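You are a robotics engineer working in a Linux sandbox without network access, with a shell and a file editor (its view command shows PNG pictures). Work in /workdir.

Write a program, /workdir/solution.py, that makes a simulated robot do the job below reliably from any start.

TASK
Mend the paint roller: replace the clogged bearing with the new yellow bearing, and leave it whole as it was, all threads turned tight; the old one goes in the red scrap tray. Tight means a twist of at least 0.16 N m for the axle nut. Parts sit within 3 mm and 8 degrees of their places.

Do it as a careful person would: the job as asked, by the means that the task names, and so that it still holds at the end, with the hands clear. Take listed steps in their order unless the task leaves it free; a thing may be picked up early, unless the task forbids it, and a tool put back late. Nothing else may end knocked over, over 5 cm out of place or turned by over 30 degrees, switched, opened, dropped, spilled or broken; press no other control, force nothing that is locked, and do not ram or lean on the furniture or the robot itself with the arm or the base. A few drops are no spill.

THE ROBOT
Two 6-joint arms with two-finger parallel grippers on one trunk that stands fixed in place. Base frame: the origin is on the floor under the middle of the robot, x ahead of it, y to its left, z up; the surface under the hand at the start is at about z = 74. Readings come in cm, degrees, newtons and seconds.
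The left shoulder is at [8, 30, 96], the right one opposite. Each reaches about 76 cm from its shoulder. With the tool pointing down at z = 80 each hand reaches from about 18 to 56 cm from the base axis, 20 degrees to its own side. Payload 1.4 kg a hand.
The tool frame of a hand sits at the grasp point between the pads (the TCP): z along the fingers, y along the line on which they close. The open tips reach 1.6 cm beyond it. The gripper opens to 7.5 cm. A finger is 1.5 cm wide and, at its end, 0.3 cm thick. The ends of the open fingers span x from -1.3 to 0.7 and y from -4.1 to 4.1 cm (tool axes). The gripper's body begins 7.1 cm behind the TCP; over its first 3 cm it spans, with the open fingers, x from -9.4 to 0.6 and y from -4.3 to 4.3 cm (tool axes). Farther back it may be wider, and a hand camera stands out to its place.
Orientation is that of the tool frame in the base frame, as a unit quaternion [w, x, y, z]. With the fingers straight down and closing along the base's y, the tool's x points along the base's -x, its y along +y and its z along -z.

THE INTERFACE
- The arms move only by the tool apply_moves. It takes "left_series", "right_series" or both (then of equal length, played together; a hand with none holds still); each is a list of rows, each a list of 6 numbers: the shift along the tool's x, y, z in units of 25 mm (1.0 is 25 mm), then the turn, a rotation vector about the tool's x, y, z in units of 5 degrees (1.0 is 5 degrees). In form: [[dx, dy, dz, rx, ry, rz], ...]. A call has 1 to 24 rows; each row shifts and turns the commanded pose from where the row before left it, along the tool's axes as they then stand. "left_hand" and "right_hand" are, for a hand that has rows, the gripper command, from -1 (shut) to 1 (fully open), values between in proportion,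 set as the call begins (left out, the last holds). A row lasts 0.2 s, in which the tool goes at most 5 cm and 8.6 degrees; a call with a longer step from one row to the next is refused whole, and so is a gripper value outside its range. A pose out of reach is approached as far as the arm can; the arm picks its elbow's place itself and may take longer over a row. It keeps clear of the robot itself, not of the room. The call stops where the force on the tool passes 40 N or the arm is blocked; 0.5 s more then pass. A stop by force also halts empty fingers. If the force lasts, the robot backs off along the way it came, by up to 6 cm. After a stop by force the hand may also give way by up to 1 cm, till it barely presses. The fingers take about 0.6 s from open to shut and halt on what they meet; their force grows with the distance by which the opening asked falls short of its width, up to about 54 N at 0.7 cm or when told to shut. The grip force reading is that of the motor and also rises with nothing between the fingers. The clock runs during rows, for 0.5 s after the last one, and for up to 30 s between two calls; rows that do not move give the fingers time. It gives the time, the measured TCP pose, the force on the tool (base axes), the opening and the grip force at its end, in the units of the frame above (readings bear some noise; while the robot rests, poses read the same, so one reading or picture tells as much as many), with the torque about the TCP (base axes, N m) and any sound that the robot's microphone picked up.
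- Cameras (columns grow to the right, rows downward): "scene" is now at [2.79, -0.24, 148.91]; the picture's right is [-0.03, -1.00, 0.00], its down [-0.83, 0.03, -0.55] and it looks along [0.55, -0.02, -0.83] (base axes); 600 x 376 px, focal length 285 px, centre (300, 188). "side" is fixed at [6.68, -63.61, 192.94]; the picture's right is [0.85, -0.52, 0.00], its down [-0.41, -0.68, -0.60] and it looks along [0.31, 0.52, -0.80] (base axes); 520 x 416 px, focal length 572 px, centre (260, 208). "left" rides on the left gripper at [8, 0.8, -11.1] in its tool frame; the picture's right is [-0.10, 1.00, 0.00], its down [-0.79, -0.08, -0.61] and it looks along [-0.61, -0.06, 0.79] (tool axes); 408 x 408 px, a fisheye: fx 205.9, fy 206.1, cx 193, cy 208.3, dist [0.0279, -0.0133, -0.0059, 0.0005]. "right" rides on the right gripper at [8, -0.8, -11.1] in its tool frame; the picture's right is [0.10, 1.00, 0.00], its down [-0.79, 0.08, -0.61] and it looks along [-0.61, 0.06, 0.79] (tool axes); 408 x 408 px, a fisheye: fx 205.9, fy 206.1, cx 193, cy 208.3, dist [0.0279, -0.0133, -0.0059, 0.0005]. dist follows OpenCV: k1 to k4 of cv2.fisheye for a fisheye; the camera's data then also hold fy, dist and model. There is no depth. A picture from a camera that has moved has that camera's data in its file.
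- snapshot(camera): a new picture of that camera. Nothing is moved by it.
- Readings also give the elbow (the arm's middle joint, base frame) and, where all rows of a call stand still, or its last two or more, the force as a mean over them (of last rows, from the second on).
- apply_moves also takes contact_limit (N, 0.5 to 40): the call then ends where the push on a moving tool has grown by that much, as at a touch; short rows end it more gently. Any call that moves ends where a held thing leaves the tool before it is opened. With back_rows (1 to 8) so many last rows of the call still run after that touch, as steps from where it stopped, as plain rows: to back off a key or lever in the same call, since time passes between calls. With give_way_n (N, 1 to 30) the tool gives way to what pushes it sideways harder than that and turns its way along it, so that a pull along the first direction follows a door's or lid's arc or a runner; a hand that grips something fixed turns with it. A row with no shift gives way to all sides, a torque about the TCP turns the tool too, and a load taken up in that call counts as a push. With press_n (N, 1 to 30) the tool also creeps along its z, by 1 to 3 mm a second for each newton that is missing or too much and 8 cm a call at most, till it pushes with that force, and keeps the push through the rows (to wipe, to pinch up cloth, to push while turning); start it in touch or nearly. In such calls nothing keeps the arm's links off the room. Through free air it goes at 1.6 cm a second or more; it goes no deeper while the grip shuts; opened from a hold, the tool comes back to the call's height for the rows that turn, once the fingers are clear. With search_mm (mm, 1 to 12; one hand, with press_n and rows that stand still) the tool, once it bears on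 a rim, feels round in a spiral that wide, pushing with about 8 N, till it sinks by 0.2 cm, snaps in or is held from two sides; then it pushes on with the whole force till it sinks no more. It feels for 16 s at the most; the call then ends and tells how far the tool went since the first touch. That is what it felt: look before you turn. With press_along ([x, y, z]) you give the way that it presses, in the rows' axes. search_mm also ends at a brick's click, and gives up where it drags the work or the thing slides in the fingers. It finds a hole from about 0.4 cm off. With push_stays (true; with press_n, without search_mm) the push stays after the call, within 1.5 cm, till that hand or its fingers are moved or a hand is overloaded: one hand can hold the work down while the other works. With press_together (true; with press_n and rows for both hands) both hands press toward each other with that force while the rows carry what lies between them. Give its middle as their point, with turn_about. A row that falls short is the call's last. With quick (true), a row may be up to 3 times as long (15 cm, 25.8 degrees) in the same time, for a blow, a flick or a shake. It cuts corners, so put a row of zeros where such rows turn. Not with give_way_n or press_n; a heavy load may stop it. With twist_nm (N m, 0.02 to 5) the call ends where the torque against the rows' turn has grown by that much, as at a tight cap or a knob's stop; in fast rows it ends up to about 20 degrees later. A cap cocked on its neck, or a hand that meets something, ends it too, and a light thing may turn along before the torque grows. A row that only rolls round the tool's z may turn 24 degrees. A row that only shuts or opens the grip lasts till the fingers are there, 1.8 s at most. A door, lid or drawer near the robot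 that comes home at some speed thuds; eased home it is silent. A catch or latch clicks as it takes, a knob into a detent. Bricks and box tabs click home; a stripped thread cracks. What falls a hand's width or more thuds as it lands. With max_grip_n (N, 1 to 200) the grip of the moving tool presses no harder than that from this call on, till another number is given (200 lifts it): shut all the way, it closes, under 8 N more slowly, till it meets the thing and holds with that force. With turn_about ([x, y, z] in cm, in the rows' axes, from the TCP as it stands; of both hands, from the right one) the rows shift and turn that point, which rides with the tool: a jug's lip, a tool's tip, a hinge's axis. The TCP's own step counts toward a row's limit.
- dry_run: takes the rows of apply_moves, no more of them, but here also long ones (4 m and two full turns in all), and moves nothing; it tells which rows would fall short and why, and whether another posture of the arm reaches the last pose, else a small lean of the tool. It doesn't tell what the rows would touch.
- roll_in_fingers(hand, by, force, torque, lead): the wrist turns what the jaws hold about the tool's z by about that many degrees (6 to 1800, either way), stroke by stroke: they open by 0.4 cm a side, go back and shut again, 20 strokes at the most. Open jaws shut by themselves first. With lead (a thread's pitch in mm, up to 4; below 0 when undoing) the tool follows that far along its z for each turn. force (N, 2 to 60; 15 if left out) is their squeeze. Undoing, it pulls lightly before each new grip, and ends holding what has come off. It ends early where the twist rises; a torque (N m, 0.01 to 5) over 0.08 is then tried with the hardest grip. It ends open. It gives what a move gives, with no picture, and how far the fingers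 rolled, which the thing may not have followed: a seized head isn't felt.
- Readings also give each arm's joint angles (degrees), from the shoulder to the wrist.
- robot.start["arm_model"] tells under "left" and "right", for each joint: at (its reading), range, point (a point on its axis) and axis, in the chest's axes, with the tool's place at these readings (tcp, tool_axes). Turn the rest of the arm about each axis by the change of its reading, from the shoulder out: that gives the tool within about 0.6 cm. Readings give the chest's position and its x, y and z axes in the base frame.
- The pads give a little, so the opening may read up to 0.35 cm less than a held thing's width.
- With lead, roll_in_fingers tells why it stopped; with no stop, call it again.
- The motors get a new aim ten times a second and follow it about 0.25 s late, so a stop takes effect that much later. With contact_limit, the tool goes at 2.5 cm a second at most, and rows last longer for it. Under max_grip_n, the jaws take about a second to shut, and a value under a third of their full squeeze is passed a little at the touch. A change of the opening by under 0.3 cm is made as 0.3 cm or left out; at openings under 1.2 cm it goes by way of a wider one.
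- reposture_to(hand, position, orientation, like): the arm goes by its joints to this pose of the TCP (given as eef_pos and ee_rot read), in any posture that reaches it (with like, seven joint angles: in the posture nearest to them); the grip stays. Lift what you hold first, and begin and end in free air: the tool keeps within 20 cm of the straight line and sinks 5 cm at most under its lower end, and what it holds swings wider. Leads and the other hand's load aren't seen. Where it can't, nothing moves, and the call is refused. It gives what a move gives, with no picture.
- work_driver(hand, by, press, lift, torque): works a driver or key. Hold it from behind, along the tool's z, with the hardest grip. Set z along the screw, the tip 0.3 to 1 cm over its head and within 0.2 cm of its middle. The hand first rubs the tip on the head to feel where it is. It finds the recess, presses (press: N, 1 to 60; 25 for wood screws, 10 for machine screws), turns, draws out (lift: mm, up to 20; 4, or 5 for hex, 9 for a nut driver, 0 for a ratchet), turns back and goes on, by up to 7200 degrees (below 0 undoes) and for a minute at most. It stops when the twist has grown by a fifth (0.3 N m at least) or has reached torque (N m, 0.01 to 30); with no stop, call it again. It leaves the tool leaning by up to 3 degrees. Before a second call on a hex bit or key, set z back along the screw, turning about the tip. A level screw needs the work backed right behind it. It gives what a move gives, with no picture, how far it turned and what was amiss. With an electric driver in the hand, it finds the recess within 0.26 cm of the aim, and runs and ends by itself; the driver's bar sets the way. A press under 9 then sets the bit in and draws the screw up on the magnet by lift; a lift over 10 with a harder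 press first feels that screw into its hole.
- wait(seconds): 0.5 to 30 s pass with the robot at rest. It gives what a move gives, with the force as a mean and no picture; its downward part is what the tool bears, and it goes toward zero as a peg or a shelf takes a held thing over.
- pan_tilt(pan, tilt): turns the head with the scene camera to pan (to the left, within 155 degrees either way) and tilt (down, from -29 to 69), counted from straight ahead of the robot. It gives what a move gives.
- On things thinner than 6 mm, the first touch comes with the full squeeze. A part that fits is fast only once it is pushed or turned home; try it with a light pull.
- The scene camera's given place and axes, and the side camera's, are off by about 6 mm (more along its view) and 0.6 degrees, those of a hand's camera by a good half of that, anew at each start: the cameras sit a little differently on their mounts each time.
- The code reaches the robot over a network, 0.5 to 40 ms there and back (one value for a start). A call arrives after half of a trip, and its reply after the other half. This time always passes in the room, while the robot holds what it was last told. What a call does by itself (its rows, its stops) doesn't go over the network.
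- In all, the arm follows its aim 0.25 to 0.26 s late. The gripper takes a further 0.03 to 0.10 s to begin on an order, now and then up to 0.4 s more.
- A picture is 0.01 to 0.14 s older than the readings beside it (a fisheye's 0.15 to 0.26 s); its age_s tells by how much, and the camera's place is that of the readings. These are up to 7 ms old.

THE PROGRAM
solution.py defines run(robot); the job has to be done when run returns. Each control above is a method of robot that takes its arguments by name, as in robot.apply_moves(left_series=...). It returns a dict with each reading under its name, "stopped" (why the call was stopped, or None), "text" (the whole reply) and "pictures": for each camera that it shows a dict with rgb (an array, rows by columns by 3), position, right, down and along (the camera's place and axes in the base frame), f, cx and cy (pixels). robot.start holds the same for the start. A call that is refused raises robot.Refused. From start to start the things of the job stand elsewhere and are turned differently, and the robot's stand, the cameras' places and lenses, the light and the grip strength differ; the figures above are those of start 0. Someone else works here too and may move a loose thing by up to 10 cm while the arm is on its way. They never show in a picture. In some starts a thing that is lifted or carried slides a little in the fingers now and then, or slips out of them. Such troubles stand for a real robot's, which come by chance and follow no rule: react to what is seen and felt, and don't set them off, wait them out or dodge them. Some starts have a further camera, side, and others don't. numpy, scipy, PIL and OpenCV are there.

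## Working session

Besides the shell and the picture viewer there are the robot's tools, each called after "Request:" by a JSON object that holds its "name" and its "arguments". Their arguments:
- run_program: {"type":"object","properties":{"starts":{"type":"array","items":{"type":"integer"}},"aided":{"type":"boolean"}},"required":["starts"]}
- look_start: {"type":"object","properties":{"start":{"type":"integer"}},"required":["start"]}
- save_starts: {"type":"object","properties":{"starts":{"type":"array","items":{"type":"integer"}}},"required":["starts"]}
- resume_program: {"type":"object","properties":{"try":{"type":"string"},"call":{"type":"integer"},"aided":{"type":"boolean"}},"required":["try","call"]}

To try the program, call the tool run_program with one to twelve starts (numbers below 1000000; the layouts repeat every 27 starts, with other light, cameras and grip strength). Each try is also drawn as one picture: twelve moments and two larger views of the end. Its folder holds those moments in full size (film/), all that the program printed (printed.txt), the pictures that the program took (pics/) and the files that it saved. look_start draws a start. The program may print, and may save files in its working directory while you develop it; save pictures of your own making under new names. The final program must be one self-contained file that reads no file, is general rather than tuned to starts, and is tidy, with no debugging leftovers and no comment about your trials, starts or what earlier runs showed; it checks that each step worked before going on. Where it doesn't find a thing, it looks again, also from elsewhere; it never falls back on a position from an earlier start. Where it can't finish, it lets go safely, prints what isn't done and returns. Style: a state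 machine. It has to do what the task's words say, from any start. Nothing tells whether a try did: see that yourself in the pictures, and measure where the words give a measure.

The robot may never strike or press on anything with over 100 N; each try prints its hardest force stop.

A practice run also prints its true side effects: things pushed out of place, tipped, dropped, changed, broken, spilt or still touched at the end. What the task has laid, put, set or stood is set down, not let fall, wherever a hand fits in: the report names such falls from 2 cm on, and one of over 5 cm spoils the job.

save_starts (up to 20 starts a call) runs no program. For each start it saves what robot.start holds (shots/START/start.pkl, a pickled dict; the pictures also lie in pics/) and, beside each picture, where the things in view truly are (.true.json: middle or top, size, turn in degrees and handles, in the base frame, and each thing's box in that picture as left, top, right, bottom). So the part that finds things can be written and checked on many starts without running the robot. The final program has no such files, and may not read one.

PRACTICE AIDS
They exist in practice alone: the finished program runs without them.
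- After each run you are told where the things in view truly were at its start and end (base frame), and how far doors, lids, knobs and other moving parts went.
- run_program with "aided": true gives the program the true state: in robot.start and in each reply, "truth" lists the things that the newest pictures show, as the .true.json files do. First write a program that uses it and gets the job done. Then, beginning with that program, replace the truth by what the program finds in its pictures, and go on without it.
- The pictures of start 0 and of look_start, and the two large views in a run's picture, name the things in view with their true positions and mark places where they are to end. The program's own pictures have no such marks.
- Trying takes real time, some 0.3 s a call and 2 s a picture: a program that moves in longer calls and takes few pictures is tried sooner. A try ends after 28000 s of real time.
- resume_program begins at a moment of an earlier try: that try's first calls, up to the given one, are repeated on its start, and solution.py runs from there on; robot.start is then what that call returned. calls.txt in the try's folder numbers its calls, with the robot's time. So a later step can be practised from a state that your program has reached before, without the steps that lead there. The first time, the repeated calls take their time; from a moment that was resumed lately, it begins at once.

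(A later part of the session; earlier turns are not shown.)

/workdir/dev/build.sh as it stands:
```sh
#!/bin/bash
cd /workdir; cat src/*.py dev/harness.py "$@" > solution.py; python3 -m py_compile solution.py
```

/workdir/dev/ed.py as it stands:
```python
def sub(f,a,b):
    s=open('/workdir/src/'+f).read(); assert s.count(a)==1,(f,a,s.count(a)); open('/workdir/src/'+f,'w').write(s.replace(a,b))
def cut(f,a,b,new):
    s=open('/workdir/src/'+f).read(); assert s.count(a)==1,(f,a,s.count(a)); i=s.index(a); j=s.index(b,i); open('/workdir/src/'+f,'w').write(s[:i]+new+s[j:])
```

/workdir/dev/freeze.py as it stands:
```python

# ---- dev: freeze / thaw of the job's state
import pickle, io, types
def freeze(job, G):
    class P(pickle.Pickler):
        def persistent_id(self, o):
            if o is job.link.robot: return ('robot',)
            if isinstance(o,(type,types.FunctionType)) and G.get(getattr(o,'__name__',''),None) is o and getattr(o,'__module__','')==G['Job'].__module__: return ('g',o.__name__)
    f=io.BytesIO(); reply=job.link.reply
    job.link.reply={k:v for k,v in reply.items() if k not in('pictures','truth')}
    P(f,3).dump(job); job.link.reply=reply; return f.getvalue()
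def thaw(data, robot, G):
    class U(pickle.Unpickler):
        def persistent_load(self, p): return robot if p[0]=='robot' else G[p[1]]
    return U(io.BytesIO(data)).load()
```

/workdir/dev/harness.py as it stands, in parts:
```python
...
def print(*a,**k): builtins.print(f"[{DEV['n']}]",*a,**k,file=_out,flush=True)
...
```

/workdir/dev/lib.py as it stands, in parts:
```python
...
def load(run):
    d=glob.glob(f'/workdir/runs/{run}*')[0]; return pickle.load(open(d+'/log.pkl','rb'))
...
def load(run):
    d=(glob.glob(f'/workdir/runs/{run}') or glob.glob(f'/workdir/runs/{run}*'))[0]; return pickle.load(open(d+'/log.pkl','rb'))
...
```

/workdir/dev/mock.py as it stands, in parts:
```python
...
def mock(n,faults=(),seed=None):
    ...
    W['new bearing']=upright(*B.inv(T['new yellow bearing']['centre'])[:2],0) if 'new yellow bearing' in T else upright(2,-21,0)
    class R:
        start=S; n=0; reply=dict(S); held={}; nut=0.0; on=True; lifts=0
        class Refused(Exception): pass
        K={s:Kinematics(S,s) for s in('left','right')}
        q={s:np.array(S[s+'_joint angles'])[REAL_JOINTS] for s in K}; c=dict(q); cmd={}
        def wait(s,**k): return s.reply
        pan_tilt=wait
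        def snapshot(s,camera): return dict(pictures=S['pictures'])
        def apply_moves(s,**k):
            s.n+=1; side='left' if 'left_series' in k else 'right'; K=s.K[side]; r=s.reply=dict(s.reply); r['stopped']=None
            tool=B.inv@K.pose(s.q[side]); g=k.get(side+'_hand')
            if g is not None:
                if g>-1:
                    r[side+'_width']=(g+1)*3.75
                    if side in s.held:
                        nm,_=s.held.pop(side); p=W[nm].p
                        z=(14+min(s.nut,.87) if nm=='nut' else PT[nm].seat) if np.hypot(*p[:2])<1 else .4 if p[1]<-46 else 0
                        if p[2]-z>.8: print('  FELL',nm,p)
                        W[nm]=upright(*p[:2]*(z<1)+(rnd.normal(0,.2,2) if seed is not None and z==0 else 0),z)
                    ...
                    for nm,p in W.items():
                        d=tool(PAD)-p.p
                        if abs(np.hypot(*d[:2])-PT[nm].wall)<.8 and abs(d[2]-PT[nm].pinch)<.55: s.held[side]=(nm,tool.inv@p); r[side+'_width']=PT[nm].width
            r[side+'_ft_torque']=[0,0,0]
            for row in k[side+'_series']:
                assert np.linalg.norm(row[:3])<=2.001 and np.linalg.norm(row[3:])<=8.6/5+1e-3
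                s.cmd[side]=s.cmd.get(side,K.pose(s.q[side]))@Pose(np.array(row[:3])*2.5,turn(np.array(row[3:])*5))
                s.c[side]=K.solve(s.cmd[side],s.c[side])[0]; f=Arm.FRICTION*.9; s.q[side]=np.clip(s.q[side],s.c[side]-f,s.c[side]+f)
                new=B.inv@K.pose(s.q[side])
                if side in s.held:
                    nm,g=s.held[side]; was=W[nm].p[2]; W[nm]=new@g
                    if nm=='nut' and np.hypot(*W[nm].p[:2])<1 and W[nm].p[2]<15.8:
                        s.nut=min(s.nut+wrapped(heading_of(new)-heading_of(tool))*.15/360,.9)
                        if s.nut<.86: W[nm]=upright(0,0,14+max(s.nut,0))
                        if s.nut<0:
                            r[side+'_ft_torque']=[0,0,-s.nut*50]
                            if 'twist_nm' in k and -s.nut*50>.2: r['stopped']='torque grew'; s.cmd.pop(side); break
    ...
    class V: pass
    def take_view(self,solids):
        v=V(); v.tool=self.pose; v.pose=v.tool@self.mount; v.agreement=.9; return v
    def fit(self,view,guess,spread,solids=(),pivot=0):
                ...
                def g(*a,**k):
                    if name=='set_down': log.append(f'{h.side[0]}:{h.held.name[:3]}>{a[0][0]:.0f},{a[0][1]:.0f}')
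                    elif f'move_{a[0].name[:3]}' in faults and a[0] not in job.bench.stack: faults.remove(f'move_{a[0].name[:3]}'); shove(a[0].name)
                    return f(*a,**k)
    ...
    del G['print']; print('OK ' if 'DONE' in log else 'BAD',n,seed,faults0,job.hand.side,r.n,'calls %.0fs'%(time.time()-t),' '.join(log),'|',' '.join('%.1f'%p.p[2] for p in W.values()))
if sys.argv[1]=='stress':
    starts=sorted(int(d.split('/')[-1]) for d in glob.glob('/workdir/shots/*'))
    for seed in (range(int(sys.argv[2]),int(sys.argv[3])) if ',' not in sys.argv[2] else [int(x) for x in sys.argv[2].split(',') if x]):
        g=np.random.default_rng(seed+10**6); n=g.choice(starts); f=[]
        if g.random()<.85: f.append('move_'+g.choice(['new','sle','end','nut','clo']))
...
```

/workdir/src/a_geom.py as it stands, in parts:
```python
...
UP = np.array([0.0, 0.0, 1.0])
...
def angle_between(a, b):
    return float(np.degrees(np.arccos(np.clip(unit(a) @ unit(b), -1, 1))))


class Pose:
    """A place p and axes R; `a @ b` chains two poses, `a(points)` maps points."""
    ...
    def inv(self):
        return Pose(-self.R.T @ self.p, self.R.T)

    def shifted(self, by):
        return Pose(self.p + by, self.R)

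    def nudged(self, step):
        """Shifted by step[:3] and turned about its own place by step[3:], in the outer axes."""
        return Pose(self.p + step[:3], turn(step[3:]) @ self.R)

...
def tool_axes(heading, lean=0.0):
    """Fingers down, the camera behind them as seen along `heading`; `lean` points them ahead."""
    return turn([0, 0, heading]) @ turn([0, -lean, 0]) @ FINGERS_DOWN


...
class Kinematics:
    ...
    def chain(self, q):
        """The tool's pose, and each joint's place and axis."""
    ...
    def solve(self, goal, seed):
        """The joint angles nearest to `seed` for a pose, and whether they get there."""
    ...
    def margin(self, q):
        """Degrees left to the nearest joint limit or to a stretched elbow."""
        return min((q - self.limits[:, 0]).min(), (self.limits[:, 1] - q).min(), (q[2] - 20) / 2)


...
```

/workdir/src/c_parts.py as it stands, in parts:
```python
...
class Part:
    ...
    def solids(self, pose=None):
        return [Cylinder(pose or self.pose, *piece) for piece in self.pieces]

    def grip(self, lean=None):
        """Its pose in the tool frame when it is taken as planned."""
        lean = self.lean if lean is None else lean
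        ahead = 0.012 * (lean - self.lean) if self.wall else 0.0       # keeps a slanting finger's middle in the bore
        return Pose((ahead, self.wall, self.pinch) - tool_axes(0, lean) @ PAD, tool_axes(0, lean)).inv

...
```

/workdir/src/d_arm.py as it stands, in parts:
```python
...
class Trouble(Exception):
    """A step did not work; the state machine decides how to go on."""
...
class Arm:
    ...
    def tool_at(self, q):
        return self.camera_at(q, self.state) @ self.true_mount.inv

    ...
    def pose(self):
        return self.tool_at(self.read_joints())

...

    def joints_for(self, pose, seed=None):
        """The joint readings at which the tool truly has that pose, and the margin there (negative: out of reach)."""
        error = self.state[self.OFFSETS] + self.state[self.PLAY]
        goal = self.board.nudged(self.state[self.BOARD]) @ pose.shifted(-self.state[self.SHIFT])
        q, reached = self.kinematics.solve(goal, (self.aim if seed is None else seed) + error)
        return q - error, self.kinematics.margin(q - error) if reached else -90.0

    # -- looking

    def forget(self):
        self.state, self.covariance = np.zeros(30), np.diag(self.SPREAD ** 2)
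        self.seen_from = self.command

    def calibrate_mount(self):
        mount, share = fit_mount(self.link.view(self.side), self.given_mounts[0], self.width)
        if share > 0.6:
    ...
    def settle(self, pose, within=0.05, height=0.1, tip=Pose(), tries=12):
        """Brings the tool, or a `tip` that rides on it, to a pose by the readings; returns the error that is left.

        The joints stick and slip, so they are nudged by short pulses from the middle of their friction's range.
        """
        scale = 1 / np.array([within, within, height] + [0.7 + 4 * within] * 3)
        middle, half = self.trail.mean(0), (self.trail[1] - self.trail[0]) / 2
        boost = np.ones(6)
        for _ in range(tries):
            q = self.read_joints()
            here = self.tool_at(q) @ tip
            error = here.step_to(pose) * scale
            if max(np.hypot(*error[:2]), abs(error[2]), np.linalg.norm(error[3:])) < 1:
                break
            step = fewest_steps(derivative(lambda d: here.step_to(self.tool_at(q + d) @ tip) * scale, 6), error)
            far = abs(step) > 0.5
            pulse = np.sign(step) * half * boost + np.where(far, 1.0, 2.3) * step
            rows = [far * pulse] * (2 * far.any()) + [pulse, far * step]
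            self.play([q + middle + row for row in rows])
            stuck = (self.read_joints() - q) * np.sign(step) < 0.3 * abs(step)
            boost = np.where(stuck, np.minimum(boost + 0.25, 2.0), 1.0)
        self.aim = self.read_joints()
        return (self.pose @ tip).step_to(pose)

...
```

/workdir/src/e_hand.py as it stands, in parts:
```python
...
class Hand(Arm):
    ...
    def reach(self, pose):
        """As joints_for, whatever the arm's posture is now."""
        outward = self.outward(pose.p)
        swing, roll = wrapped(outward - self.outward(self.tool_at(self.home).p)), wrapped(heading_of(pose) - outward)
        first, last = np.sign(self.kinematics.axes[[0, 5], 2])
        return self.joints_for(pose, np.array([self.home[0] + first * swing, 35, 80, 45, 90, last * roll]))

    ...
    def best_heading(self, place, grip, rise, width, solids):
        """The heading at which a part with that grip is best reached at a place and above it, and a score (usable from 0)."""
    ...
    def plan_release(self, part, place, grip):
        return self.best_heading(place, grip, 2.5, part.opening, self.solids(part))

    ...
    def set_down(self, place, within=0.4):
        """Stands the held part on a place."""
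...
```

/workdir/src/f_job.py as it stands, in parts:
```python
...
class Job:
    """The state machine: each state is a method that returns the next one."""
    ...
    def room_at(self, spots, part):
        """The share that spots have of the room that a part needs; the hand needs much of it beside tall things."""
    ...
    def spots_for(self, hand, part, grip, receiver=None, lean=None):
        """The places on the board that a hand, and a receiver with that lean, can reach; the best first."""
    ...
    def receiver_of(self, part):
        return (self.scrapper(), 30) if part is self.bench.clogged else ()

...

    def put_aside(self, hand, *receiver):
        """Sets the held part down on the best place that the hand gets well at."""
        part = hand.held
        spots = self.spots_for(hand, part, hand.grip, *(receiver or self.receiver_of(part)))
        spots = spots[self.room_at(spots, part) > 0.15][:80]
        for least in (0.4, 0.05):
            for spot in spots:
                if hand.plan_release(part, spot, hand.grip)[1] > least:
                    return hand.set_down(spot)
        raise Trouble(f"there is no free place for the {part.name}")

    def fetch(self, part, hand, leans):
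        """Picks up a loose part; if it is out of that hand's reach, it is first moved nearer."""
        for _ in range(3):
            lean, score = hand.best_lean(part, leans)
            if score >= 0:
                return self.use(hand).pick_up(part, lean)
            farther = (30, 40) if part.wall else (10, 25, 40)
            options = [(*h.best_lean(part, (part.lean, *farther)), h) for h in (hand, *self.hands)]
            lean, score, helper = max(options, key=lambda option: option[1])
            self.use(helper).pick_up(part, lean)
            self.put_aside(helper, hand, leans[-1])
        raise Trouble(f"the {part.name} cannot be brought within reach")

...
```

```bash
cd /workdir && python3 - <<'E'
exec(open('/workdir/dev/ed.py').read())
sub('f_job.py','''max(options, key=lambda option: option[1])''','''max(options, key=lambda option: min(option[1], 0.2))''')
cut('d_arm.py','    def joints_for(','    # -- looking','''    def joints_for(self, pose, seed=None):
        """The joint readings at which the tool truly has that pose, and the margin there (negative: out of reach).

        A wrist that would have to bend down a little too far lets the tool lean outward instead.
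        """
        error = self.state[self.OFFSETS] + self.state[self.PLAY]
        goal = self.board.nudged(self.state[self.BOARD]) @ pose.shifted(-self.state[self.SHIFT])
        q, reached = self.kinematics.solve(goal, (self.aim if seed is None else seed) + error)
        excess = q[3] - error[3] + 2.2 - self.kinematics.limits[3, 1]
        if reached and 0 < excess < 7:
            axis = self.kinematics.chain(q)[2][3]
            q, reached = self.kinematics.solve(goal.nudged(np.r_[0, 0, 0, -0.7 * excess * axis]), q)
        return q - error, self.kinematics.margin(q - error) if reached else -90.0

''')
sub('d_arm.py','''        boost = np.ones(6)
        for _ in range(tries):''','''        pose, boost = self.tool_at(self.joints_for(pose @ tip.inv)[0]) @ tip, np.ones(6)
        for _ in range(tries):''')
s=open('dev/mock.py').read()
s=s.replace("    class R:\n","    off={s:rnd.normal(0,1,6)*[.5,.5,.3,1.8,1.6,2.2]*(seed is not None) for s in('left','right')}\n    class R:\n",1)
s=s.replace("tool=B.inv@K.pose(s.q[side])","tool=B.inv@K.pose(s.q[side]+off[side])").replace("new=B.inv@K.pose(s.q[side])","new=B.inv@K.pose(s.q[side]+off[side]); assert s.q[side][3]<88.5,s.q[side]")
s=s.replace("v=V(); v.tool=self.pose;","self.state[:6]=off[self.side]; v=V(); v.tool=self.pose;")
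s=s.replace("n=g.choice(starts); f=[]","n=g.choice(starts if g.random()<.5 else [n for n in starts if n%27 in HARD]); f=[]").replace("if sys.argv[1]=='stress':","HARD=(2,3,11,12,13,21,23,26)\nif sys.argv[1]=='stress':")
open('dev/mock.py','w').write(s)
E
cat > /tmp/t.py <<'E'
exec(open('/workdir/dev/lib.py').read()); exec(open('/workdir/dev/freeze.py').read())
F=pickle.load(open(f'/workdir/frozen/032_start30_499.pkl','rb'))
class R: start=F['start']
job=thaw(F['job'],R(),globals()); h=job.hand
for z in (17,22):
  for x in np.arange(0,14,1.5):
    P=Pose((x,0,z),tool_axes(-15)); q,m=h.reach(P); print(z,x,q[2:4],round(m,1),round(angle_between(h.tool_at(q).R[:,2],-UP),1),end=' | ')
E
python3 /tmp/t.py
```

```text
17 0.0 [43.94 83.72] 4.3 0.0 | 17 1.5 [42.18 81.66] 6.3 3.1 | 17 3.0 [  3.94 102.88] -90.0 0.0 | 17 4.5 [  3.94 102.25] -90.0 0.1 | 17 6.0 [  3.94 101.65] -90.0 0.1 | 17 7.5 [  3.94 101.07] -90.0 0.2 | 17 9.0 [  3.94 100.51] -90.0 0.2 | 17 10.5 [ 3.94 99.95] -90.0 0.3 | 17 12.0 [ 3.94 99.38] -90.0 0.4 | 17 13.5 [ 3.94 98.8 ] -90.0 0.5 | 22 0.0 [22.92 99.49] -90.0 0.1 | 22 1.5 [  3.94 108.45] -90.0 0.1 | 22 3.0 [  3.94 107.7 ] -90.0 0.1 | 22 4.5 [  3.94 106.98] -90.0 0.1 | 22 6.0 [  3.94 106.28] -90.0 0.2 | 22 7.5 [  3.94 105.6 ] -90.0 0.2 | 22 9.0 [  3.94 104.91] -90.0 0.3 | 22 10.5 [  3.94 104.22] -90.0 0.4 | 22 12.0 [  3.94 103.51] -90.0 0.6 | 22 13.5 [  3.94 102.8 ] -90.0 0.7 | 
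```

```bash
cd /workdir && python3 - <<'E'
exec(open('/workdir/dev/ed.py').read())
cut('d_arm.py','''        excess = q[3] - error[3] + 2.2''','''        return q - error, self.kinematics.margin''','''        for _ in range(3):
            excess = q[3] - error[3] + 2.6 - self.kinematics.limits[3, 1]
            if not reached or not 0.1 < excess < 9:
                break
            goal = goal.nudged(np.r_[0, 0, 0, -0.37 * excess * self.kinematics.chain(q)[2][3]])
            q, reached = self.kinematics.solve(goal, q)
''')
E
sed -i 's/np.arange(0,14,1.5)/np.arange(-1,4,.5)/; s/for z in (17,22)/for z in (17,)/' /tmp/t.py; python3 /tmp/t.py
export OMP_NUM_THREADS=1 OPENBLAS_NUM_THREADS=1; (timeout 560 python3 dev/mock.py stress 100 1000 > /tmp/st1.txt 2>&1 &  timeout 560 python3 dev/mock.py stress 1200 2000 > /tmp/st2.txt 2>&1; wait); cat > dev/st.sh <<'E'
cat /tmp/st[12].txt | cut -c1-3 | sort | uniq -c; cat /tmp/st[12].txt | grep -o "{[^}]*}" | grep -v "not where\|held thing" | sort | uniq -c | sort -rn; grep -h "^BAD" /tmp/st[12].txt | cut -c1-300
E
bash dev/st.sh
```

```text
17 -1.0 [50.51 80.81] 7.2 0.0 | 17 -0.5 [47.38 82.19] 5.8 0.0 | 17 0.0 [43.94 83.72] 4.3 0.0 | 17 0.5 [40.08 85.48] 2.5 0.0 | 17 1.0 [38.56 85.45] 2.6 0.8 | 17 1.5 [37.68 84.95] 3.1 1.8 | 17 2.0 [21.09 94.55] -6.5 0.0 | 17 2.5 [  3.94 103.44] -90.0 0.7 | 17 3.0 [  3.94 102.88] -90.0 0.0 | 17 3.5 [  3.94 102.67] -90.0 0.0 |       1 BAD
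     86 OK 
     13 {new bearing cannot be brought within reach.}
      1 {right hand finds no free way.}
      1 {Not done: new bearing is not on axle; sleeve is not on the}
BAD 48 111 ['move_nut'] left 934 calls 96s l:nut>2,-9 l:end>0,-18 l:sle>-4,-11 l:clo>-4,-26 l:new>7,-9 l:new>7,-9 l:new>7,-9 {new bearing cannot be brought within reach.} l:new>7,-9 l:new>7,-9 l:new>7,-9 {new bearing cannot be brought within reach.} l:new>7,-9 l:new>7,-9 l:new>7,-9 {new bearing cann
```

```bash
cd /workdir && cat > /tmp/t.py <<'E'
import sys; sys.argv=['x','stress','0','0']
exec(open('/workdir/dev/mock.py').read())
seen=[]
def rec(self):
    seen.append(self); raise KeyboardInterrupt
Job.recover=rec
try: mock(48,[],111)
except KeyboardInterrupt: pass
import builtins; print=builtins.print
j=seen[-1]; h=j.hand; b=j.bench; N=b.new
print(h.side,h.shoulder,[(p.name,p.pose.p) for p in b.parts])
print([ (t['name'],t['centre']) for f in glob.glob('/workdir/shots/48/pics/*scene.true.json') for t in json.load(open(f))['things'] if 'yellow b' in t['name']])
print('    ',*['%8d'%y for y in range(-8,-29,-2)])
for x in range(-6,11,2):
    row=[]
    for y in range(-8,-29,-2):
        p=np.array([x,y,0.]); s=h.best_heading(p,N.grip(),2.5,N.opening,h.solids(N))[1]; r=j.room_at(p[None],N)[0]
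        row.append('%4.1f/%3.1f'%(max(s,-1),max(r,0)))
    print('%4d'%x,*row)
E
python3 /tmp/t.py 2>&1 | sed 's/np.float64//g' | cut -c1-420
```

```text
left [-41.95  12.08  16.96] [('clogged bearing', array([ -4.28, -25.83,   0.  ])), ('new bearing', array([ 7.28, -9.14,  0.  ])), ('sleeve', array([ -4.22, -10.99,   0.  ])), ('end bearing', array([ -0.42, -18.2 ,   0.  ])), ('nut', array([ 1.87, -8.85,  0.  ]))]
[('new yellow bearing', [54.1, 5.5, 75.7])]
           -8      -10      -12      -14      -16      -18      -20      -22      -24      -26      -28
  -6 -0.7/0.0 -0.8/0.0 -0.4/0.0  0.0/0.0  0.2/0.0  0.5/0.2  0.2/0.4 -0.2/0.0 -0.6/0.0 -0.1/0.0  0.0/0.0
  -4 -0.7/0.0 -0.7/0.0 -0.6/0.0 -0.1/0.0 -0.3/0.0 -0.3/0.0  0.2/0.0 -0.1/0.0 -0.2/0.0 -0.1/0.0 -0.2/0.0
  -2 -0.6/0.0 -0.3/0.0 -1.0/0.0 -0.8/0.0 -0.4/0.0 -0.4/0.0 -0.1/0.0  0.0/0.0  0.0/0.0 -0.2/0.0 -1.0/0.0
   0 -1.0/0.0 -0.6/0.0 -0.6/0.0 -0.6/0.0 -0.1/0.0 -0.3/0.0 -0.4/0.0 -0.2/0.0  0.1/0.0 -1.0/0.0 -1.0/0.1
   2 -1.0/0.0 -1.0/0.0 -0.3/0.0 -0.2/0.1  0.0/0.0 -0.3/0.0 -0.4/0.0 -1.0/0.0 -1.0/0.5 -1.0/0.5 -1.0/0.6
   4 -0.4/0.0 -0.6/0.0 -0.2/0.1  0.1/0.4  0.1/0.1 -0.1/0.0 -1.0/0.0 -1.0/0.3 -1.0/0.8 -1.0/1.1 -1.0/1.1
   6 -0.2/0.2 -0.3/0.2  0.1/0.5  0.4/0.6 -1.0/0.6 -1.0/0.5 -1.0/0.6 -1.0/0.8 -1.0/1.2 -1.0/1.5 -1.0/1.6
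   8  0.0/0.4  0.0/0.6  0.1/0.8 -1.0/0.8 -1.0/0.9 -1.0/1.0 -1.0/1.1 -1.0/1.3 -1.0/1.4 -1.0/1.6 -1.0/1.8
  10 -1.0/0.4 -1.0/0.6 -1.0/0.9 -1.0/1.0 -1.0/1.1 -1.0/1.2 -1.0/1.3 -1.0/1.4 -1.0/1.6 -1.0/1.7 -1.0/1.9
```

```bash
cd /workdir && python3 - <<'E'
exec(open('/workdir/dev/ed.py').read())
cut('f_job.py','    def put_aside(','    def fetch(','''    def put_aside(self, hand, receiver=None, lean=None):
        """Sets the held part down on the best place that the hand, and a receiver with that lean, get well at."""
        part = hand.held
        spots = self.spots_for(hand, part, hand.grip, *((receiver, lean) if receiver else self.receiver_of(part)))
        spots = spots[self.room_at(spots, part) > 0.15][:80]
        for least, taker in ((0.4, receiver), (0.05, receiver), (0.05, None)):
            for spot in spots:
                if hand.plan_release(part, spot, hand.grip)[1] > least:
                    if not taker or taker.plan_release(part, spot, part.grip(lean))[1] > least:
                        return hand.set_down(spot)
        raise Trouble(f"there is no free place for the {part.name}")

''')
E
export OMP_NUM_THREADS=1 OPENBLAS_NUM_THREADS=1; python3 dev/mock.py stress 111, | cut -c1-300; sed -i 's/^HARD=.*/HARD=(2,3,11,12,13,21,21,23,26)/' dev/mock.py
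(nohup python3 dev/mock.py stress 2000 2150 > /tmp/st1.txt 2>&1 &) ; dev/build.sh; rm -rf old/src_035; cp -r src old/src_035
```

```text
OK  48 111 ['move_nut'] left 497 calls 30s l:nut>2,-9 l:end>0,-18 l:sle>-4,-11 l:clo>-4,-26 l:new>5,-14 MOVED nut 6.1,-9.2 {nut is not where it was.} r:clo>8,-52 DONE | 0.4 3.0 3.5 12.9 14.0
```

Request:
{"name": "run_program", "arguments": {"starts": [40,41,42,43,44,45,46,48,50,57,66,67], "aided": true}}

```text
start 40: the program ran to its end; ended at 1677 s after 1182 calls; force stops 0; side effects: none; picture: runs/035_start40/film.png
truly, at the start (base frame, cm): new yellow bearing middle [29.1, -16.9, 75.7], turned 135.0 degrees; short roller sleeve middle [46.7, -7.1, 83.3], turned -135.0 degrees; black end bearing middle [46.7, -7.1, 88.3], turned -135.0 degrees; axle nut middle [46.7, -7.1, 89.7], turned -135.0 degrees; clogged bearing middle [46.7, -7.1, 78.7], turned -135.0 degrees; roller scrap top [15.9, -49.1, 75.3], turned -135.0 degrees; roller work board middle [34.6, -31.8, 74.4], turned -135.0 degrees; clamped roller frame middle [52.1, -12.6, 82.6], turned -135.0 degrees; roller leaflet middle [54.3, -58.8, 87.3], turned -129.0 degrees; green touch-up pot middle [69.8, -28.8, 77.5], turned -135.0 degrees; red scrap tray middle [15.9, -49.1, 76.0], turned -135.0 degrees; wax pot middle [75.4, -23.1, 77.1], turned -135.0 degrees; orange touch-up pot middle [76.9, -35.9, 77.5], turned -135.0 degrees; touch-up goods board middle [79.7, -33.0, 74.4], turned -135.0 degrees; blue touch-up pot middle [82.5, -30.2, 77.5], turned -135.0 degrees
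truly, at the end (base frame, cm): new yellow bearing middle [46.6, -6.9, 78.7], turned 159.0 degrees; short roller sleeve middle [46.6, -7.0, 83.3], turned -138.0 degrees; black end bearing middle [46.6, -7.0, 88.4], turned -103.0 degrees; axle nut middle [46.6, -7.0, 89.7], turned -121.0 degrees; clogged bearing middle [15.2, -49.2, 76.1], turned -1.0 degrees; roller scrap top [15.9, -49.1, 75.3], turned -135.0 degrees; red scrap tray middle [15.9, -49.1, 76.0], turned -135.0 degrees; roller leaflet middle [54.3, -58.8, 87.3], turned -129.0 degrees; roller work board middle [34.6, -31.8, 74.4], turned -135.0 degrees; yellow duster middle [30.6, -84.6, 76.3], its own corners [[28.9, -72.7, 74.1], [25.1, -80.7, 74.1], [18.1, -86.6, 74.6], [38.4, -85.7, 74.1]], 26% lying open; clamped roller frame middle [52.1, -12.4, 82.6], turned -135.0 degrees

start 41: the program ran to its end; ended at 1323 s after 843 calls; force stops 0; side effects: none; picture: runs/035_start41/film.png
truly, at the start (base frame, cm): new yellow bearing middle [49.5, 10.9, 75.7], turned 29.0 degrees; short roller sleeve middle [48.0, 23.0, 83.3], turned -90.0 degrees; black end bearing middle [48.0, 23.0, 88.3], turned -90.0 degrees; axle nut middle [48.0, 23.0, 89.7], turned -90.0 degrees; clogged bearing middle [48.0, 23.0, 78.7], turned -90.0 degrees; roller scrap top [56.0, -28.5, 75.3], turned -90.0 degrees; red scrap tray middle [56.0, -28.5, 76.0], turned -90.0 degrees; clamped roller frame middle [55.7, 23.0, 82.6], turned -90.0 degrees; roller work board middle [57.0, -3.0, 74.4], turned -90.0 degrees; wax pot middle [79.7, 32.0, 77.1], turned -90.0 degrees; green touch-up pot middle [79.7, 24.0, 77.5], turned -90.0 degrees
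truly, at the end (base frame, cm): new yellow bearing middle [48.0, 23.0, 78.7], turned 11.0 degrees; short roller sleeve middle [48.0, 23.3, 83.3], turned -121.0 degrees; black end bearing middle [48.0, 23.0, 88.3], turned -84.0 degrees; axle nut middle [48.0, 23.0, 89.7], turned -123.0 degrees; clogged bearing middle [55.4, -28.6, 76.1], turned -143.0 degrees; roller scrap top [56.0, -28.5, 75.3], turned -90.0 degrees; red scrap tray middle [56.0, -28.5, 76.0], turned -90.0 degrees; clamped roller frame middle [55.8, 23.0, 82.6], turned -90.0 degrees

start 42: the program ran to its end; ended at 1086 s after 670 calls; force stops 0; side effects: none; picture: runs/035_start42/film.png
truly, at the start (base frame, cm): new yellow bearing middle [39.8, 6.5, 75.7], turned -14.0 degrees; short roller sleeve middle [43.0, 23.0, 83.3], turned -90.0 degrees; black end bearing middle [43.0, 23.0, 88.3], turned -90.0 degrees; axle nut middle [43.0, 23.0, 89.7], turned -90.0 degrees; clogged bearing middle [43.0, 23.0, 78.7], turned -90.0 degrees; roller scrap top [51.0, -28.5, 75.3], turned -90.0 degrees; red scrap tray middle [51.0, -28.5, 76.0], turned -90.0 degrees; clamped roller frame middle [50.7, 23.0, 82.6], turned -90.0 degrees; roller work board middle [52.0, -3.0, 74.4], turned -90.0 degrees; wax pot middle [74.7, 32.0, 77.1], turned -90.0 degrees; green touch-up pot middle [74.7, 24.0, 77.5], turned -90.0 degrees
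truly, at the end (base frame, cm): new yellow bearing middle [39.8, 6.5, 75.7], turned -14.0 degrees; orange roller core middle [42.9, 21.0, 83.4], turned -103.0 degrees; short roller sleeve middle [43.0, 20.9, 83.3], turned -108.0 degrees; black end bearing middle [47.5, 7.0, 75.4], turned -97.0 degrees; axle nut middle [37.8, 13.0, 75.6], turned 113.0 degrees; roller scrap top [51.0, -28.5, 75.3], turned -90.0 degrees; red scrap tray middle [51.0, -28.5, 76.0], turned -90.0 degrees; clamped roller frame middle [50.5, 21.9, 82.6], turned -84.0 degrees

start 43: the program ran to its end; ended at 1269 s after 811 calls; force stops 0; side effects: none; picture: runs/035_start43/film.png
truly, at the start (base frame, cm): new yellow bearing middle [48.0, -2.5, 75.7], turned 119.0 degrees; short roller sleeve middle [48.0, 18.0, 83.3], turned -90.0 degrees; black end bearing middle [48.0, 18.0, 88.3], turned -90.0 degrees; axle nut middle [48.0, 18.0, 89.7], turned -90.0 degrees; clogged bearing middle [48.0, 18.0, 78.7], turned -90.0 degrees; roller scrap top [56.0, -33.5, 75.3], turned -90.0 degrees; red scrap tray middle [56.0, -33.5, 76.0], turned -90.0 degrees; clamped roller frame middle [55.7, 18.0, 82.6], turned -90.0 degrees; roller work board middle [57.0, -8.0, 74.4], turned -90.0 degrees; wax pot middle [79.7, 27.0, 77.1], turned -90.0 degrees; green touch-up pot middle [79.7, 19.0, 77.5], turned -90.0 degrees
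truly, at the end (base frame, cm): new yellow bearing middle [48.0, 18.1, 78.7], turned 138.0 degrees; short roller sleeve middle [48.0, 17.9, 83.3], turned -114.0 degrees; black end bearing middle [48.1, 18.0, 88.3], turned -39.0 degrees; axle nut middle [48.0, 18.0, 89.7], turned -112.0 degrees; clogged bearing middle [55.8, -33.2, 76.1], turned -160.0 degrees; roller scrap top [56.0, -33.5, 75.3], turned -90.0 degrees; red scrap tray middle [56.0, -33.5, 76.0], turned -90.0 degrees; clamped roller frame middle [55.8, 18.0, 82.6], turned -90.0 degrees

start 44: the program ran to its end; ended at 2089 s after 1235 calls; force stops 0; side effects: roller worn was dropped, not set down; picture: runs/035_start44/film.png
truly, at the start (base frame, cm): new yellow bearing middle [33.7, 7.9, 75.7], turned -143.0 degrees; short roller sleeve middle [38.0, 23.0, 83.3], turned -90.0 degrees; black end bearing middle [38.0, 23.0, 88.3], turned -90.0 degrees; axle nut middle [38.0, 23.0, 89.7], turned -90.0 degrees; clogged bearing middle [38.0, 23.0, 78.7], turned -90.0 degrees; roller scrap top [46.0, -28.5, 75.3], turned -90.0 degrees; red scrap tray middle [46.0, -28.5, 76.0], turned -90.0 degrees; clamped roller frame middle [45.7, 23.0, 82.6], turned -90.0 degrees; roller work board middle [47.0, -3.0, 74.4], turned -90.0 degrees; wax pot middle [69.7, 32.0, 77.1], turned -90.0 degrees; green touch-up pot middle [69.7, 24.0, 77.5], turned -90.0 degrees; blue touch-up pot middle [79.7, 32.0, 77.5], turned -90.0 degrees; orange touch-up pot middle [79.7, 24.0, 77.5], turned -90.0 degrees; touch-up goods board middle [79.7, 28.0, 74.4], turned -90.0 degrees
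truly, at the end (base frame, cm): new yellow bearing middle [38.0, 23.2, 78.7], turned -174.0 degrees; short roller sleeve middle [37.9, 23.1, 83.3], turned -99.0 degrees; black end bearing middle [38.0, 23.2, 88.3], turned -76.0 degrees; axle nut middle [38.0, 23.2, 89.7], turned -142.0 degrees; clogged bearing middle [33.0, -49.1, 74.8], turned -136.0 degrees; roller scrap top [46.0, -28.5, 75.3], turned -90.0 degrees; red scrap tray middle [46.0, -28.5, 76.0], turned -90.0 degrees; clamped roller frame middle [45.8, 23.0, 82.6], turned -91.0 degrees

start 45: the program ran to its end; ended at 1210 s after 737 calls; force stops 0; side effects: none; picture: runs/035_start45/film.png
truly, at the start (base frame, cm): new yellow bearing middle [43.1, 8.5, 75.7], turned -60.0 degrees; short roller sleeve middle [48.0, 28.0, 83.3], turned -90.0 degrees; black end bearing middle [48.0, 28.0, 88.3], turned -90.0 degrees; axle nut middle [48.0, 28.0, 89.7], turned -90.0 degrees; clogged bearing middle [48.0, 28.0, 78.7], turned -90.0 degrees; roller scrap top [56.0, -23.5, 75.3], turned -90.0 degrees; red scrap tray middle [56.0, -23.5, 76.0], turned -90.0 degrees; roller work board middle [57.0, 2.0, 74.4], turned -90.0 degrees
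truly, at the end (base frame, cm): new yellow bearing middle [48.0, 28.0, 78.7], turned -100.0 degrees; short roller sleeve middle [48.0, 27.9, 83.3], turned -99.0 degrees; black end bearing middle [48.0, 28.0, 88.3], turned -90.0 degrees; axle nut middle [48.0, 28.0, 89.7], turned -154.0 degrees; clogged bearing middle [55.8, -23.7, 76.1], turned -90.0 degrees; roller scrap top [56.0, -23.5, 75.3], turned -90.0 degrees; red scrap tray middle [56.0, -23.5, 76.0], turned -90.0 degrees

start 46: the program ran to its end; ended at 1286 s after 807 calls; force stops 0; side effects: none; picture: runs/035_start46/film.png
truly, at the start (base frame, cm): new yellow bearing middle [48.7, 10.9, 75.7], turned 167.0 degrees; short roller sleeve middle [48.0, 28.0, 83.3], turned -90.0 degrees; black end bearing middle [48.0, 28.0, 88.3], turned -90.0 degrees; axle nut middle [48.0, 28.0, 89.7], turned -90.0 degrees; clogged bearing middle [48.0, 28.0, 78.7], turned -90.0 degrees; roller scrap top [56.0, -23.5, 75.3], turned -90.0 degrees; red scrap tray middle [56.0, -23.5, 76.0], turned -90.0 degrees; roller work board middle [57.0, 2.0, 74.4], turned -90.0 degrees
truly, at the end (base frame, cm): new yellow bearing middle [48.0, 28.0, 78.7], turned 159.0 degrees; short roller sleeve middle [47.9, 27.9, 83.3], turned -98.0 degrees; black end bearing middle [48.0, 27.9, 88.3], turned -89.0 degrees; axle nut middle [48.0, 28.0, 89.7], turned -90.0 degrees; clogged bearing middle [56.2, -23.8, 76.1], turned -134.0 degrees; roller scrap top [56.0, -23.5, 75.3], turned -90.0 degrees; red scrap tray middle [56.0, -23.5, 76.0], turned -90.0 degrees

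start 48: the program ran to its end; ended at 1372 s after 836 calls; force stops 0; side effects: none; picture: runs/035_start48/film.png
truly, at the start (base frame, cm): new yellow bearing middle [54.1, 5.5, 75.7], turned -114.0 degrees; short roller sleeve middle [48.0, 18.0, 83.3], turned -90.0 degrees; black end bearing middle [48.0, 18.0, 88.3], turned -90.0 degrees; axle nut middle [48.0, 18.0, 89.7], turned -90.0 degrees; clogged bearing middle [48.0, 18.0, 78.7], turned -90.0 degrees; roller scrap top [56.0, -33.5, 75.3], turned -90.0 degrees; red scrap tray middle [56.0, -33.5, 76.0], turned -90.0 degrees; clamped roller frame middle [55.7, 18.0, 82.6], turned -90.0 degrees; roller work board middle [57.0, -8.0, 74.4], turned -90.0 degrees; wax pot middle [79.7, 27.0, 77.1], turned -90.0 degrees; green touch-up pot middle [79.7, 19.0, 77.5], turned -90.0 degrees
truly, at the end (base frame, cm): new yellow bearing middle [48.0, 18.0, 78.7], turned 161.0 degrees; short roller sleeve middle [48.0, 17.9, 83.3], turned -95.0 degrees; black end bearing middle [48.0, 18.0, 88.3], turned -86.0 degrees; axle nut middle [48.0, 18.0, 89.7], turned 149.0 degrees; clogged bearing middle [56.0, -33.7, 76.1], turned -58.0 degrees; roller scrap top [56.0, -33.5, 75.3], turned -90.0 degrees; red scrap tray middle [56.0, -33.5, 76.0], turned -90.0 degrees; clamped roller frame middle [55.8, 18.0, 82.6], turned -90.0 degrees

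start 50: the program ran to its end; ended at 1593 s after 1168 calls; force stops 0; side effects: none; picture: runs/035_start50/film.png
truly, at the start (base frame, cm): new yellow bearing middle [51.9, 3.9, 75.7], turned 60.0 degrees; short roller sleeve middle [48.0, 23.0, 83.3], turned -90.0 degrees; black end bearing middle [48.0, 23.0, 88.3], turned -90.0 degrees; axle nut middle [48.0, 23.0, 89.7], turned -90.0 degrees; clogged bearing middle [48.0, 23.0, 78.7], turned -90.0 degrees; roller scrap top [56.0, -28.5, 75.3], turned -90.0 degrees; red scrap tray middle [56.0, -28.5, 76.0], turned -90.0 degrees; clamped roller frame middle [55.7, 23.0, 82.6], turned -90.0 degrees; roller work board middle [57.0, -3.0, 74.4], turned -90.0 degrees; wax pot middle [79.7, 32.0, 77.1], turned -90.0 degrees; green touch-up pot middle [79.7, 24.0, 77.5], turned -90.0 degrees
truly, at the end (base frame, cm): new yellow bearing middle [48.0, 23.0, 78.7], turned 80.0 degrees; orange roller core middle [48.0, 23.1, 83.4], turned -177.0 degrees; short roller sleeve middle [48.0, 22.9, 83.3], turned -177.0 degrees; black end bearing middle [48.0, 23.0, 88.5], turned -78.0 degrees; axle nut middle [44.4, 34.4, 75.2], turned 7.0 degrees; clogged bearing middle [44.0, 0.0, 75.7], turned -98.0 degrees; roller scrap top [56.0, -28.5, 75.3], turned -90.0 degrees; red scrap tray middle [56.0, -28.5, 76.0], turned -90.0 degrees; clamped roller frame middle [55.7, 23.0, 82.6], turned -90.0 degrees

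start 57: the program ran to its end; ended at 2124 s after 1499 calls; force stops 0; side effects: none; picture: runs/035_start57/film.png
truly, at the start (base frame, cm): new yellow bearing middle [44.4, -0.1, 75.7], turned 132.0 degrees; short roller sleeve middle [48.0, 18.0, 83.3], turned -90.0 degrees; black end bearing middle [48.0, 18.0, 88.3], turned -90.0 degrees; axle nut middle [48.0, 18.0, 89.7], turned -90.0 degrees; clogged bearing middle [48.0, 18.0, 78.7], turned -90.0 degrees; roller scrap top [56.0, -33.5, 75.3], turned -90.0 degrees; red scrap tray middle [56.0, -33.5, 76.0], turned -90.0 degrees; clamped roller frame middle [55.7, 18.0, 82.6], turned -90.0 degrees; roller work board middle [57.0, -8.0, 74.4], turned -90.0 degrees; wax pot middle [79.7, 27.0, 77.1], turned -90.0 degrees; green touch-up pot middle [79.7, 19.0, 77.5], turned -90.0 degrees
truly, at the end (base frame, cm): new yellow bearing middle [48.0, 18.1, 78.7], turned -21.0 degrees; short roller sleeve middle [48.0, 18.0, 83.3], turned -78.0 degrees; black end bearing middle [48.0, 18.0, 88.3], turned -113.0 degrees; axle nut middle [48.0, 18.0, 89.7], turned -135.0 degrees; clogged bearing middle [55.8, -33.6, 76.1], turned -141.0 degrees; roller scrap top [56.0, -33.5, 75.3], turned -90.0 degrees; red scrap tray middle [56.0, -33.5, 76.0], turned -90.0 degrees; clamped roller frame middle [55.8, 18.0, 82.6], turned -90.0 degrees

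start 66: the program ran to its end; ended at 5934 s after 4234 calls; force stops 0; side effects: roller nut on the floor; picture: runs/035_start66/film.png
truly, at the start (base frame, cm): new yellow bearing middle [27.6, -20.5, 75.7], turned -169.0 degrees; short roller sleeve middle [43.1, -10.6, 83.3], turned -135.0 degrees; black end bearing middle [43.1, -10.6, 88.3], turned -135.0 degrees; axle nut middle [43.1, -10.6, 89.7], turned -135.0 degrees; clogged bearing middle [43.1, -10.6, 78.7], turned -135.0 degrees; roller scrap top [12.4, -52.7, 75.3], turned -135.0 degrees; roller work board middle [31.1, -35.4, 74.4], turned -135.0 degrees; clamped roller frame middle [48.6, -16.1, 82.6], turned -135.0 degrees; green touch-up pot middle [66.3, -32.3, 77.5], turned -135.0 degrees; wax pot middle [71.9, -26.7, 77.1], turned -135.0 degrees; roller leaflet middle [51.7, -62.2, 87.3], turned -131.0 degrees; orange touch-up pot middle [73.3, -39.4, 77.5], turned -135.0 degrees; red scrap tray middle [12.4, -52.7, 76.0], turned -135.0 degrees; touch-up goods board middle [76.2, -36.6, 74.4], turned -135.0 degrees; blue touch-up pot middle [79.0, -33.7, 77.5], turned -135.0 degrees; filler stick middle [80.4, -46.5, 79.3], turned -135.0 degrees
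truly, at the end (base frame, cm): new yellow bearing middle [43.1, -10.7, 78.7], turned 34.0 degrees; short roller sleeve middle [43.1, -10.8, 83.3], turned -139.0 degrees; black end bearing middle [43.2, -10.7, 88.3], turned -39.0 degrees; axle nut middle [24.6, 2.3, 0.7], turned -22.0 degrees; clogged bearing middle [37.0, -22.9, 75.7], turned -154.0 degrees; roller scrap top [12.4, -52.7, 75.3], turned -135.0 degrees; roller work board middle [31.1, -35.4, 74.4], turned -135.0 degrees; roller leaflet middle [51.7, -62.2, 87.3], turned -131.0 degrees; red scrap tray middle [12.4, -52.7, 76.0], turned -135.0 degrees; clamped roller frame middle [48.7, -16.2, 82.6], turned -135.0 degrees; green touch-up pot middle [66.3, -32.3, 77.5], turned -135.0 degrees

start 67: the program ran to its end; ended at 2176 s after 1373 calls; force stops 0; side effects: none; picture: runs/035_start67/film.png
truly, at the start (base frame, cm): new yellow bearing middle [29.1, -16.9, 75.7], turned 135.0 degrees; short roller sleeve middle [46.7, -7.1, 83.3], turned -135.0 degrees; black end bearing middle [46.7, -7.1, 88.3], turned -135.0 degrees; axle nut middle [46.7, -7.1, 89.7], turned -135.0 degrees; clogged bearing middle [46.7, -7.1, 78.7], turned -135.0 degrees; roller scrap top [15.9, -49.1, 75.3], turned -135.0 degrees; roller work board middle [34.6, -31.8, 74.4], turned -135.0 degrees; clamped roller frame middle [52.1, -12.6, 82.6], turned -135.0 degrees; roller leaflet middle [54.3, -58.8, 87.3], turned -129.0 degrees; green touch-up pot middle [69.8, -28.8, 77.5], turned -135.0 degrees; red scrap tray middle [15.9, -49.1, 76.0], turned -135.0 degrees; wax pot middle [75.4, -23.1, 77.1], turned -135.0 degrees; orange touch-up pot middle [76.9, -35.9, 77.5], turned -135.0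 degrees; touch-up goods board middle [79.7, -33.0, 74.4], turned -135.0 degrees; blue touch-up pot middle [82.5, -30.2, 77.5], turned -135.0 degrees
truly, at the end (base frame, cm): new yellow bearing middle [46.5, -7.1, 78.7], turned 163.0 degrees; short roller sleeve middle [46.5, -7.1, 83.3], turned -135.0 degrees; black end bearing middle [46.6, -7.1, 88.3], turned -115.0 degrees; axle nut middle [46.6, -7.1, 89.7], turned -109.0 degrees; clogged bearing middle [15.4, -49.2, 76.1], turned -15.0 degrees; roller scrap top [15.9, -49.1, 75.3], turned -135.0 degrees; red scrap tray middle [15.9, -49.1, 76.0], turned -135.0 degrees; roller leaflet middle [54.3, -58.8, 87.3], turned -129.0 degrees; roller work board middle [34.7, -31.8, 74.4], turned -135.0 degrees; yellow duster middle [30.6, -84.6, 76.3], its own corners [[28.9, -72.7, 74.1], [25.1, -80.7, 74.1], [18.1, -86.6, 74.6], [38.4, -85.7, 74.1]], 26% lying open; clamped roller frame middle [52.1, -12.5, 82.6], turned -135.0 degrees
```

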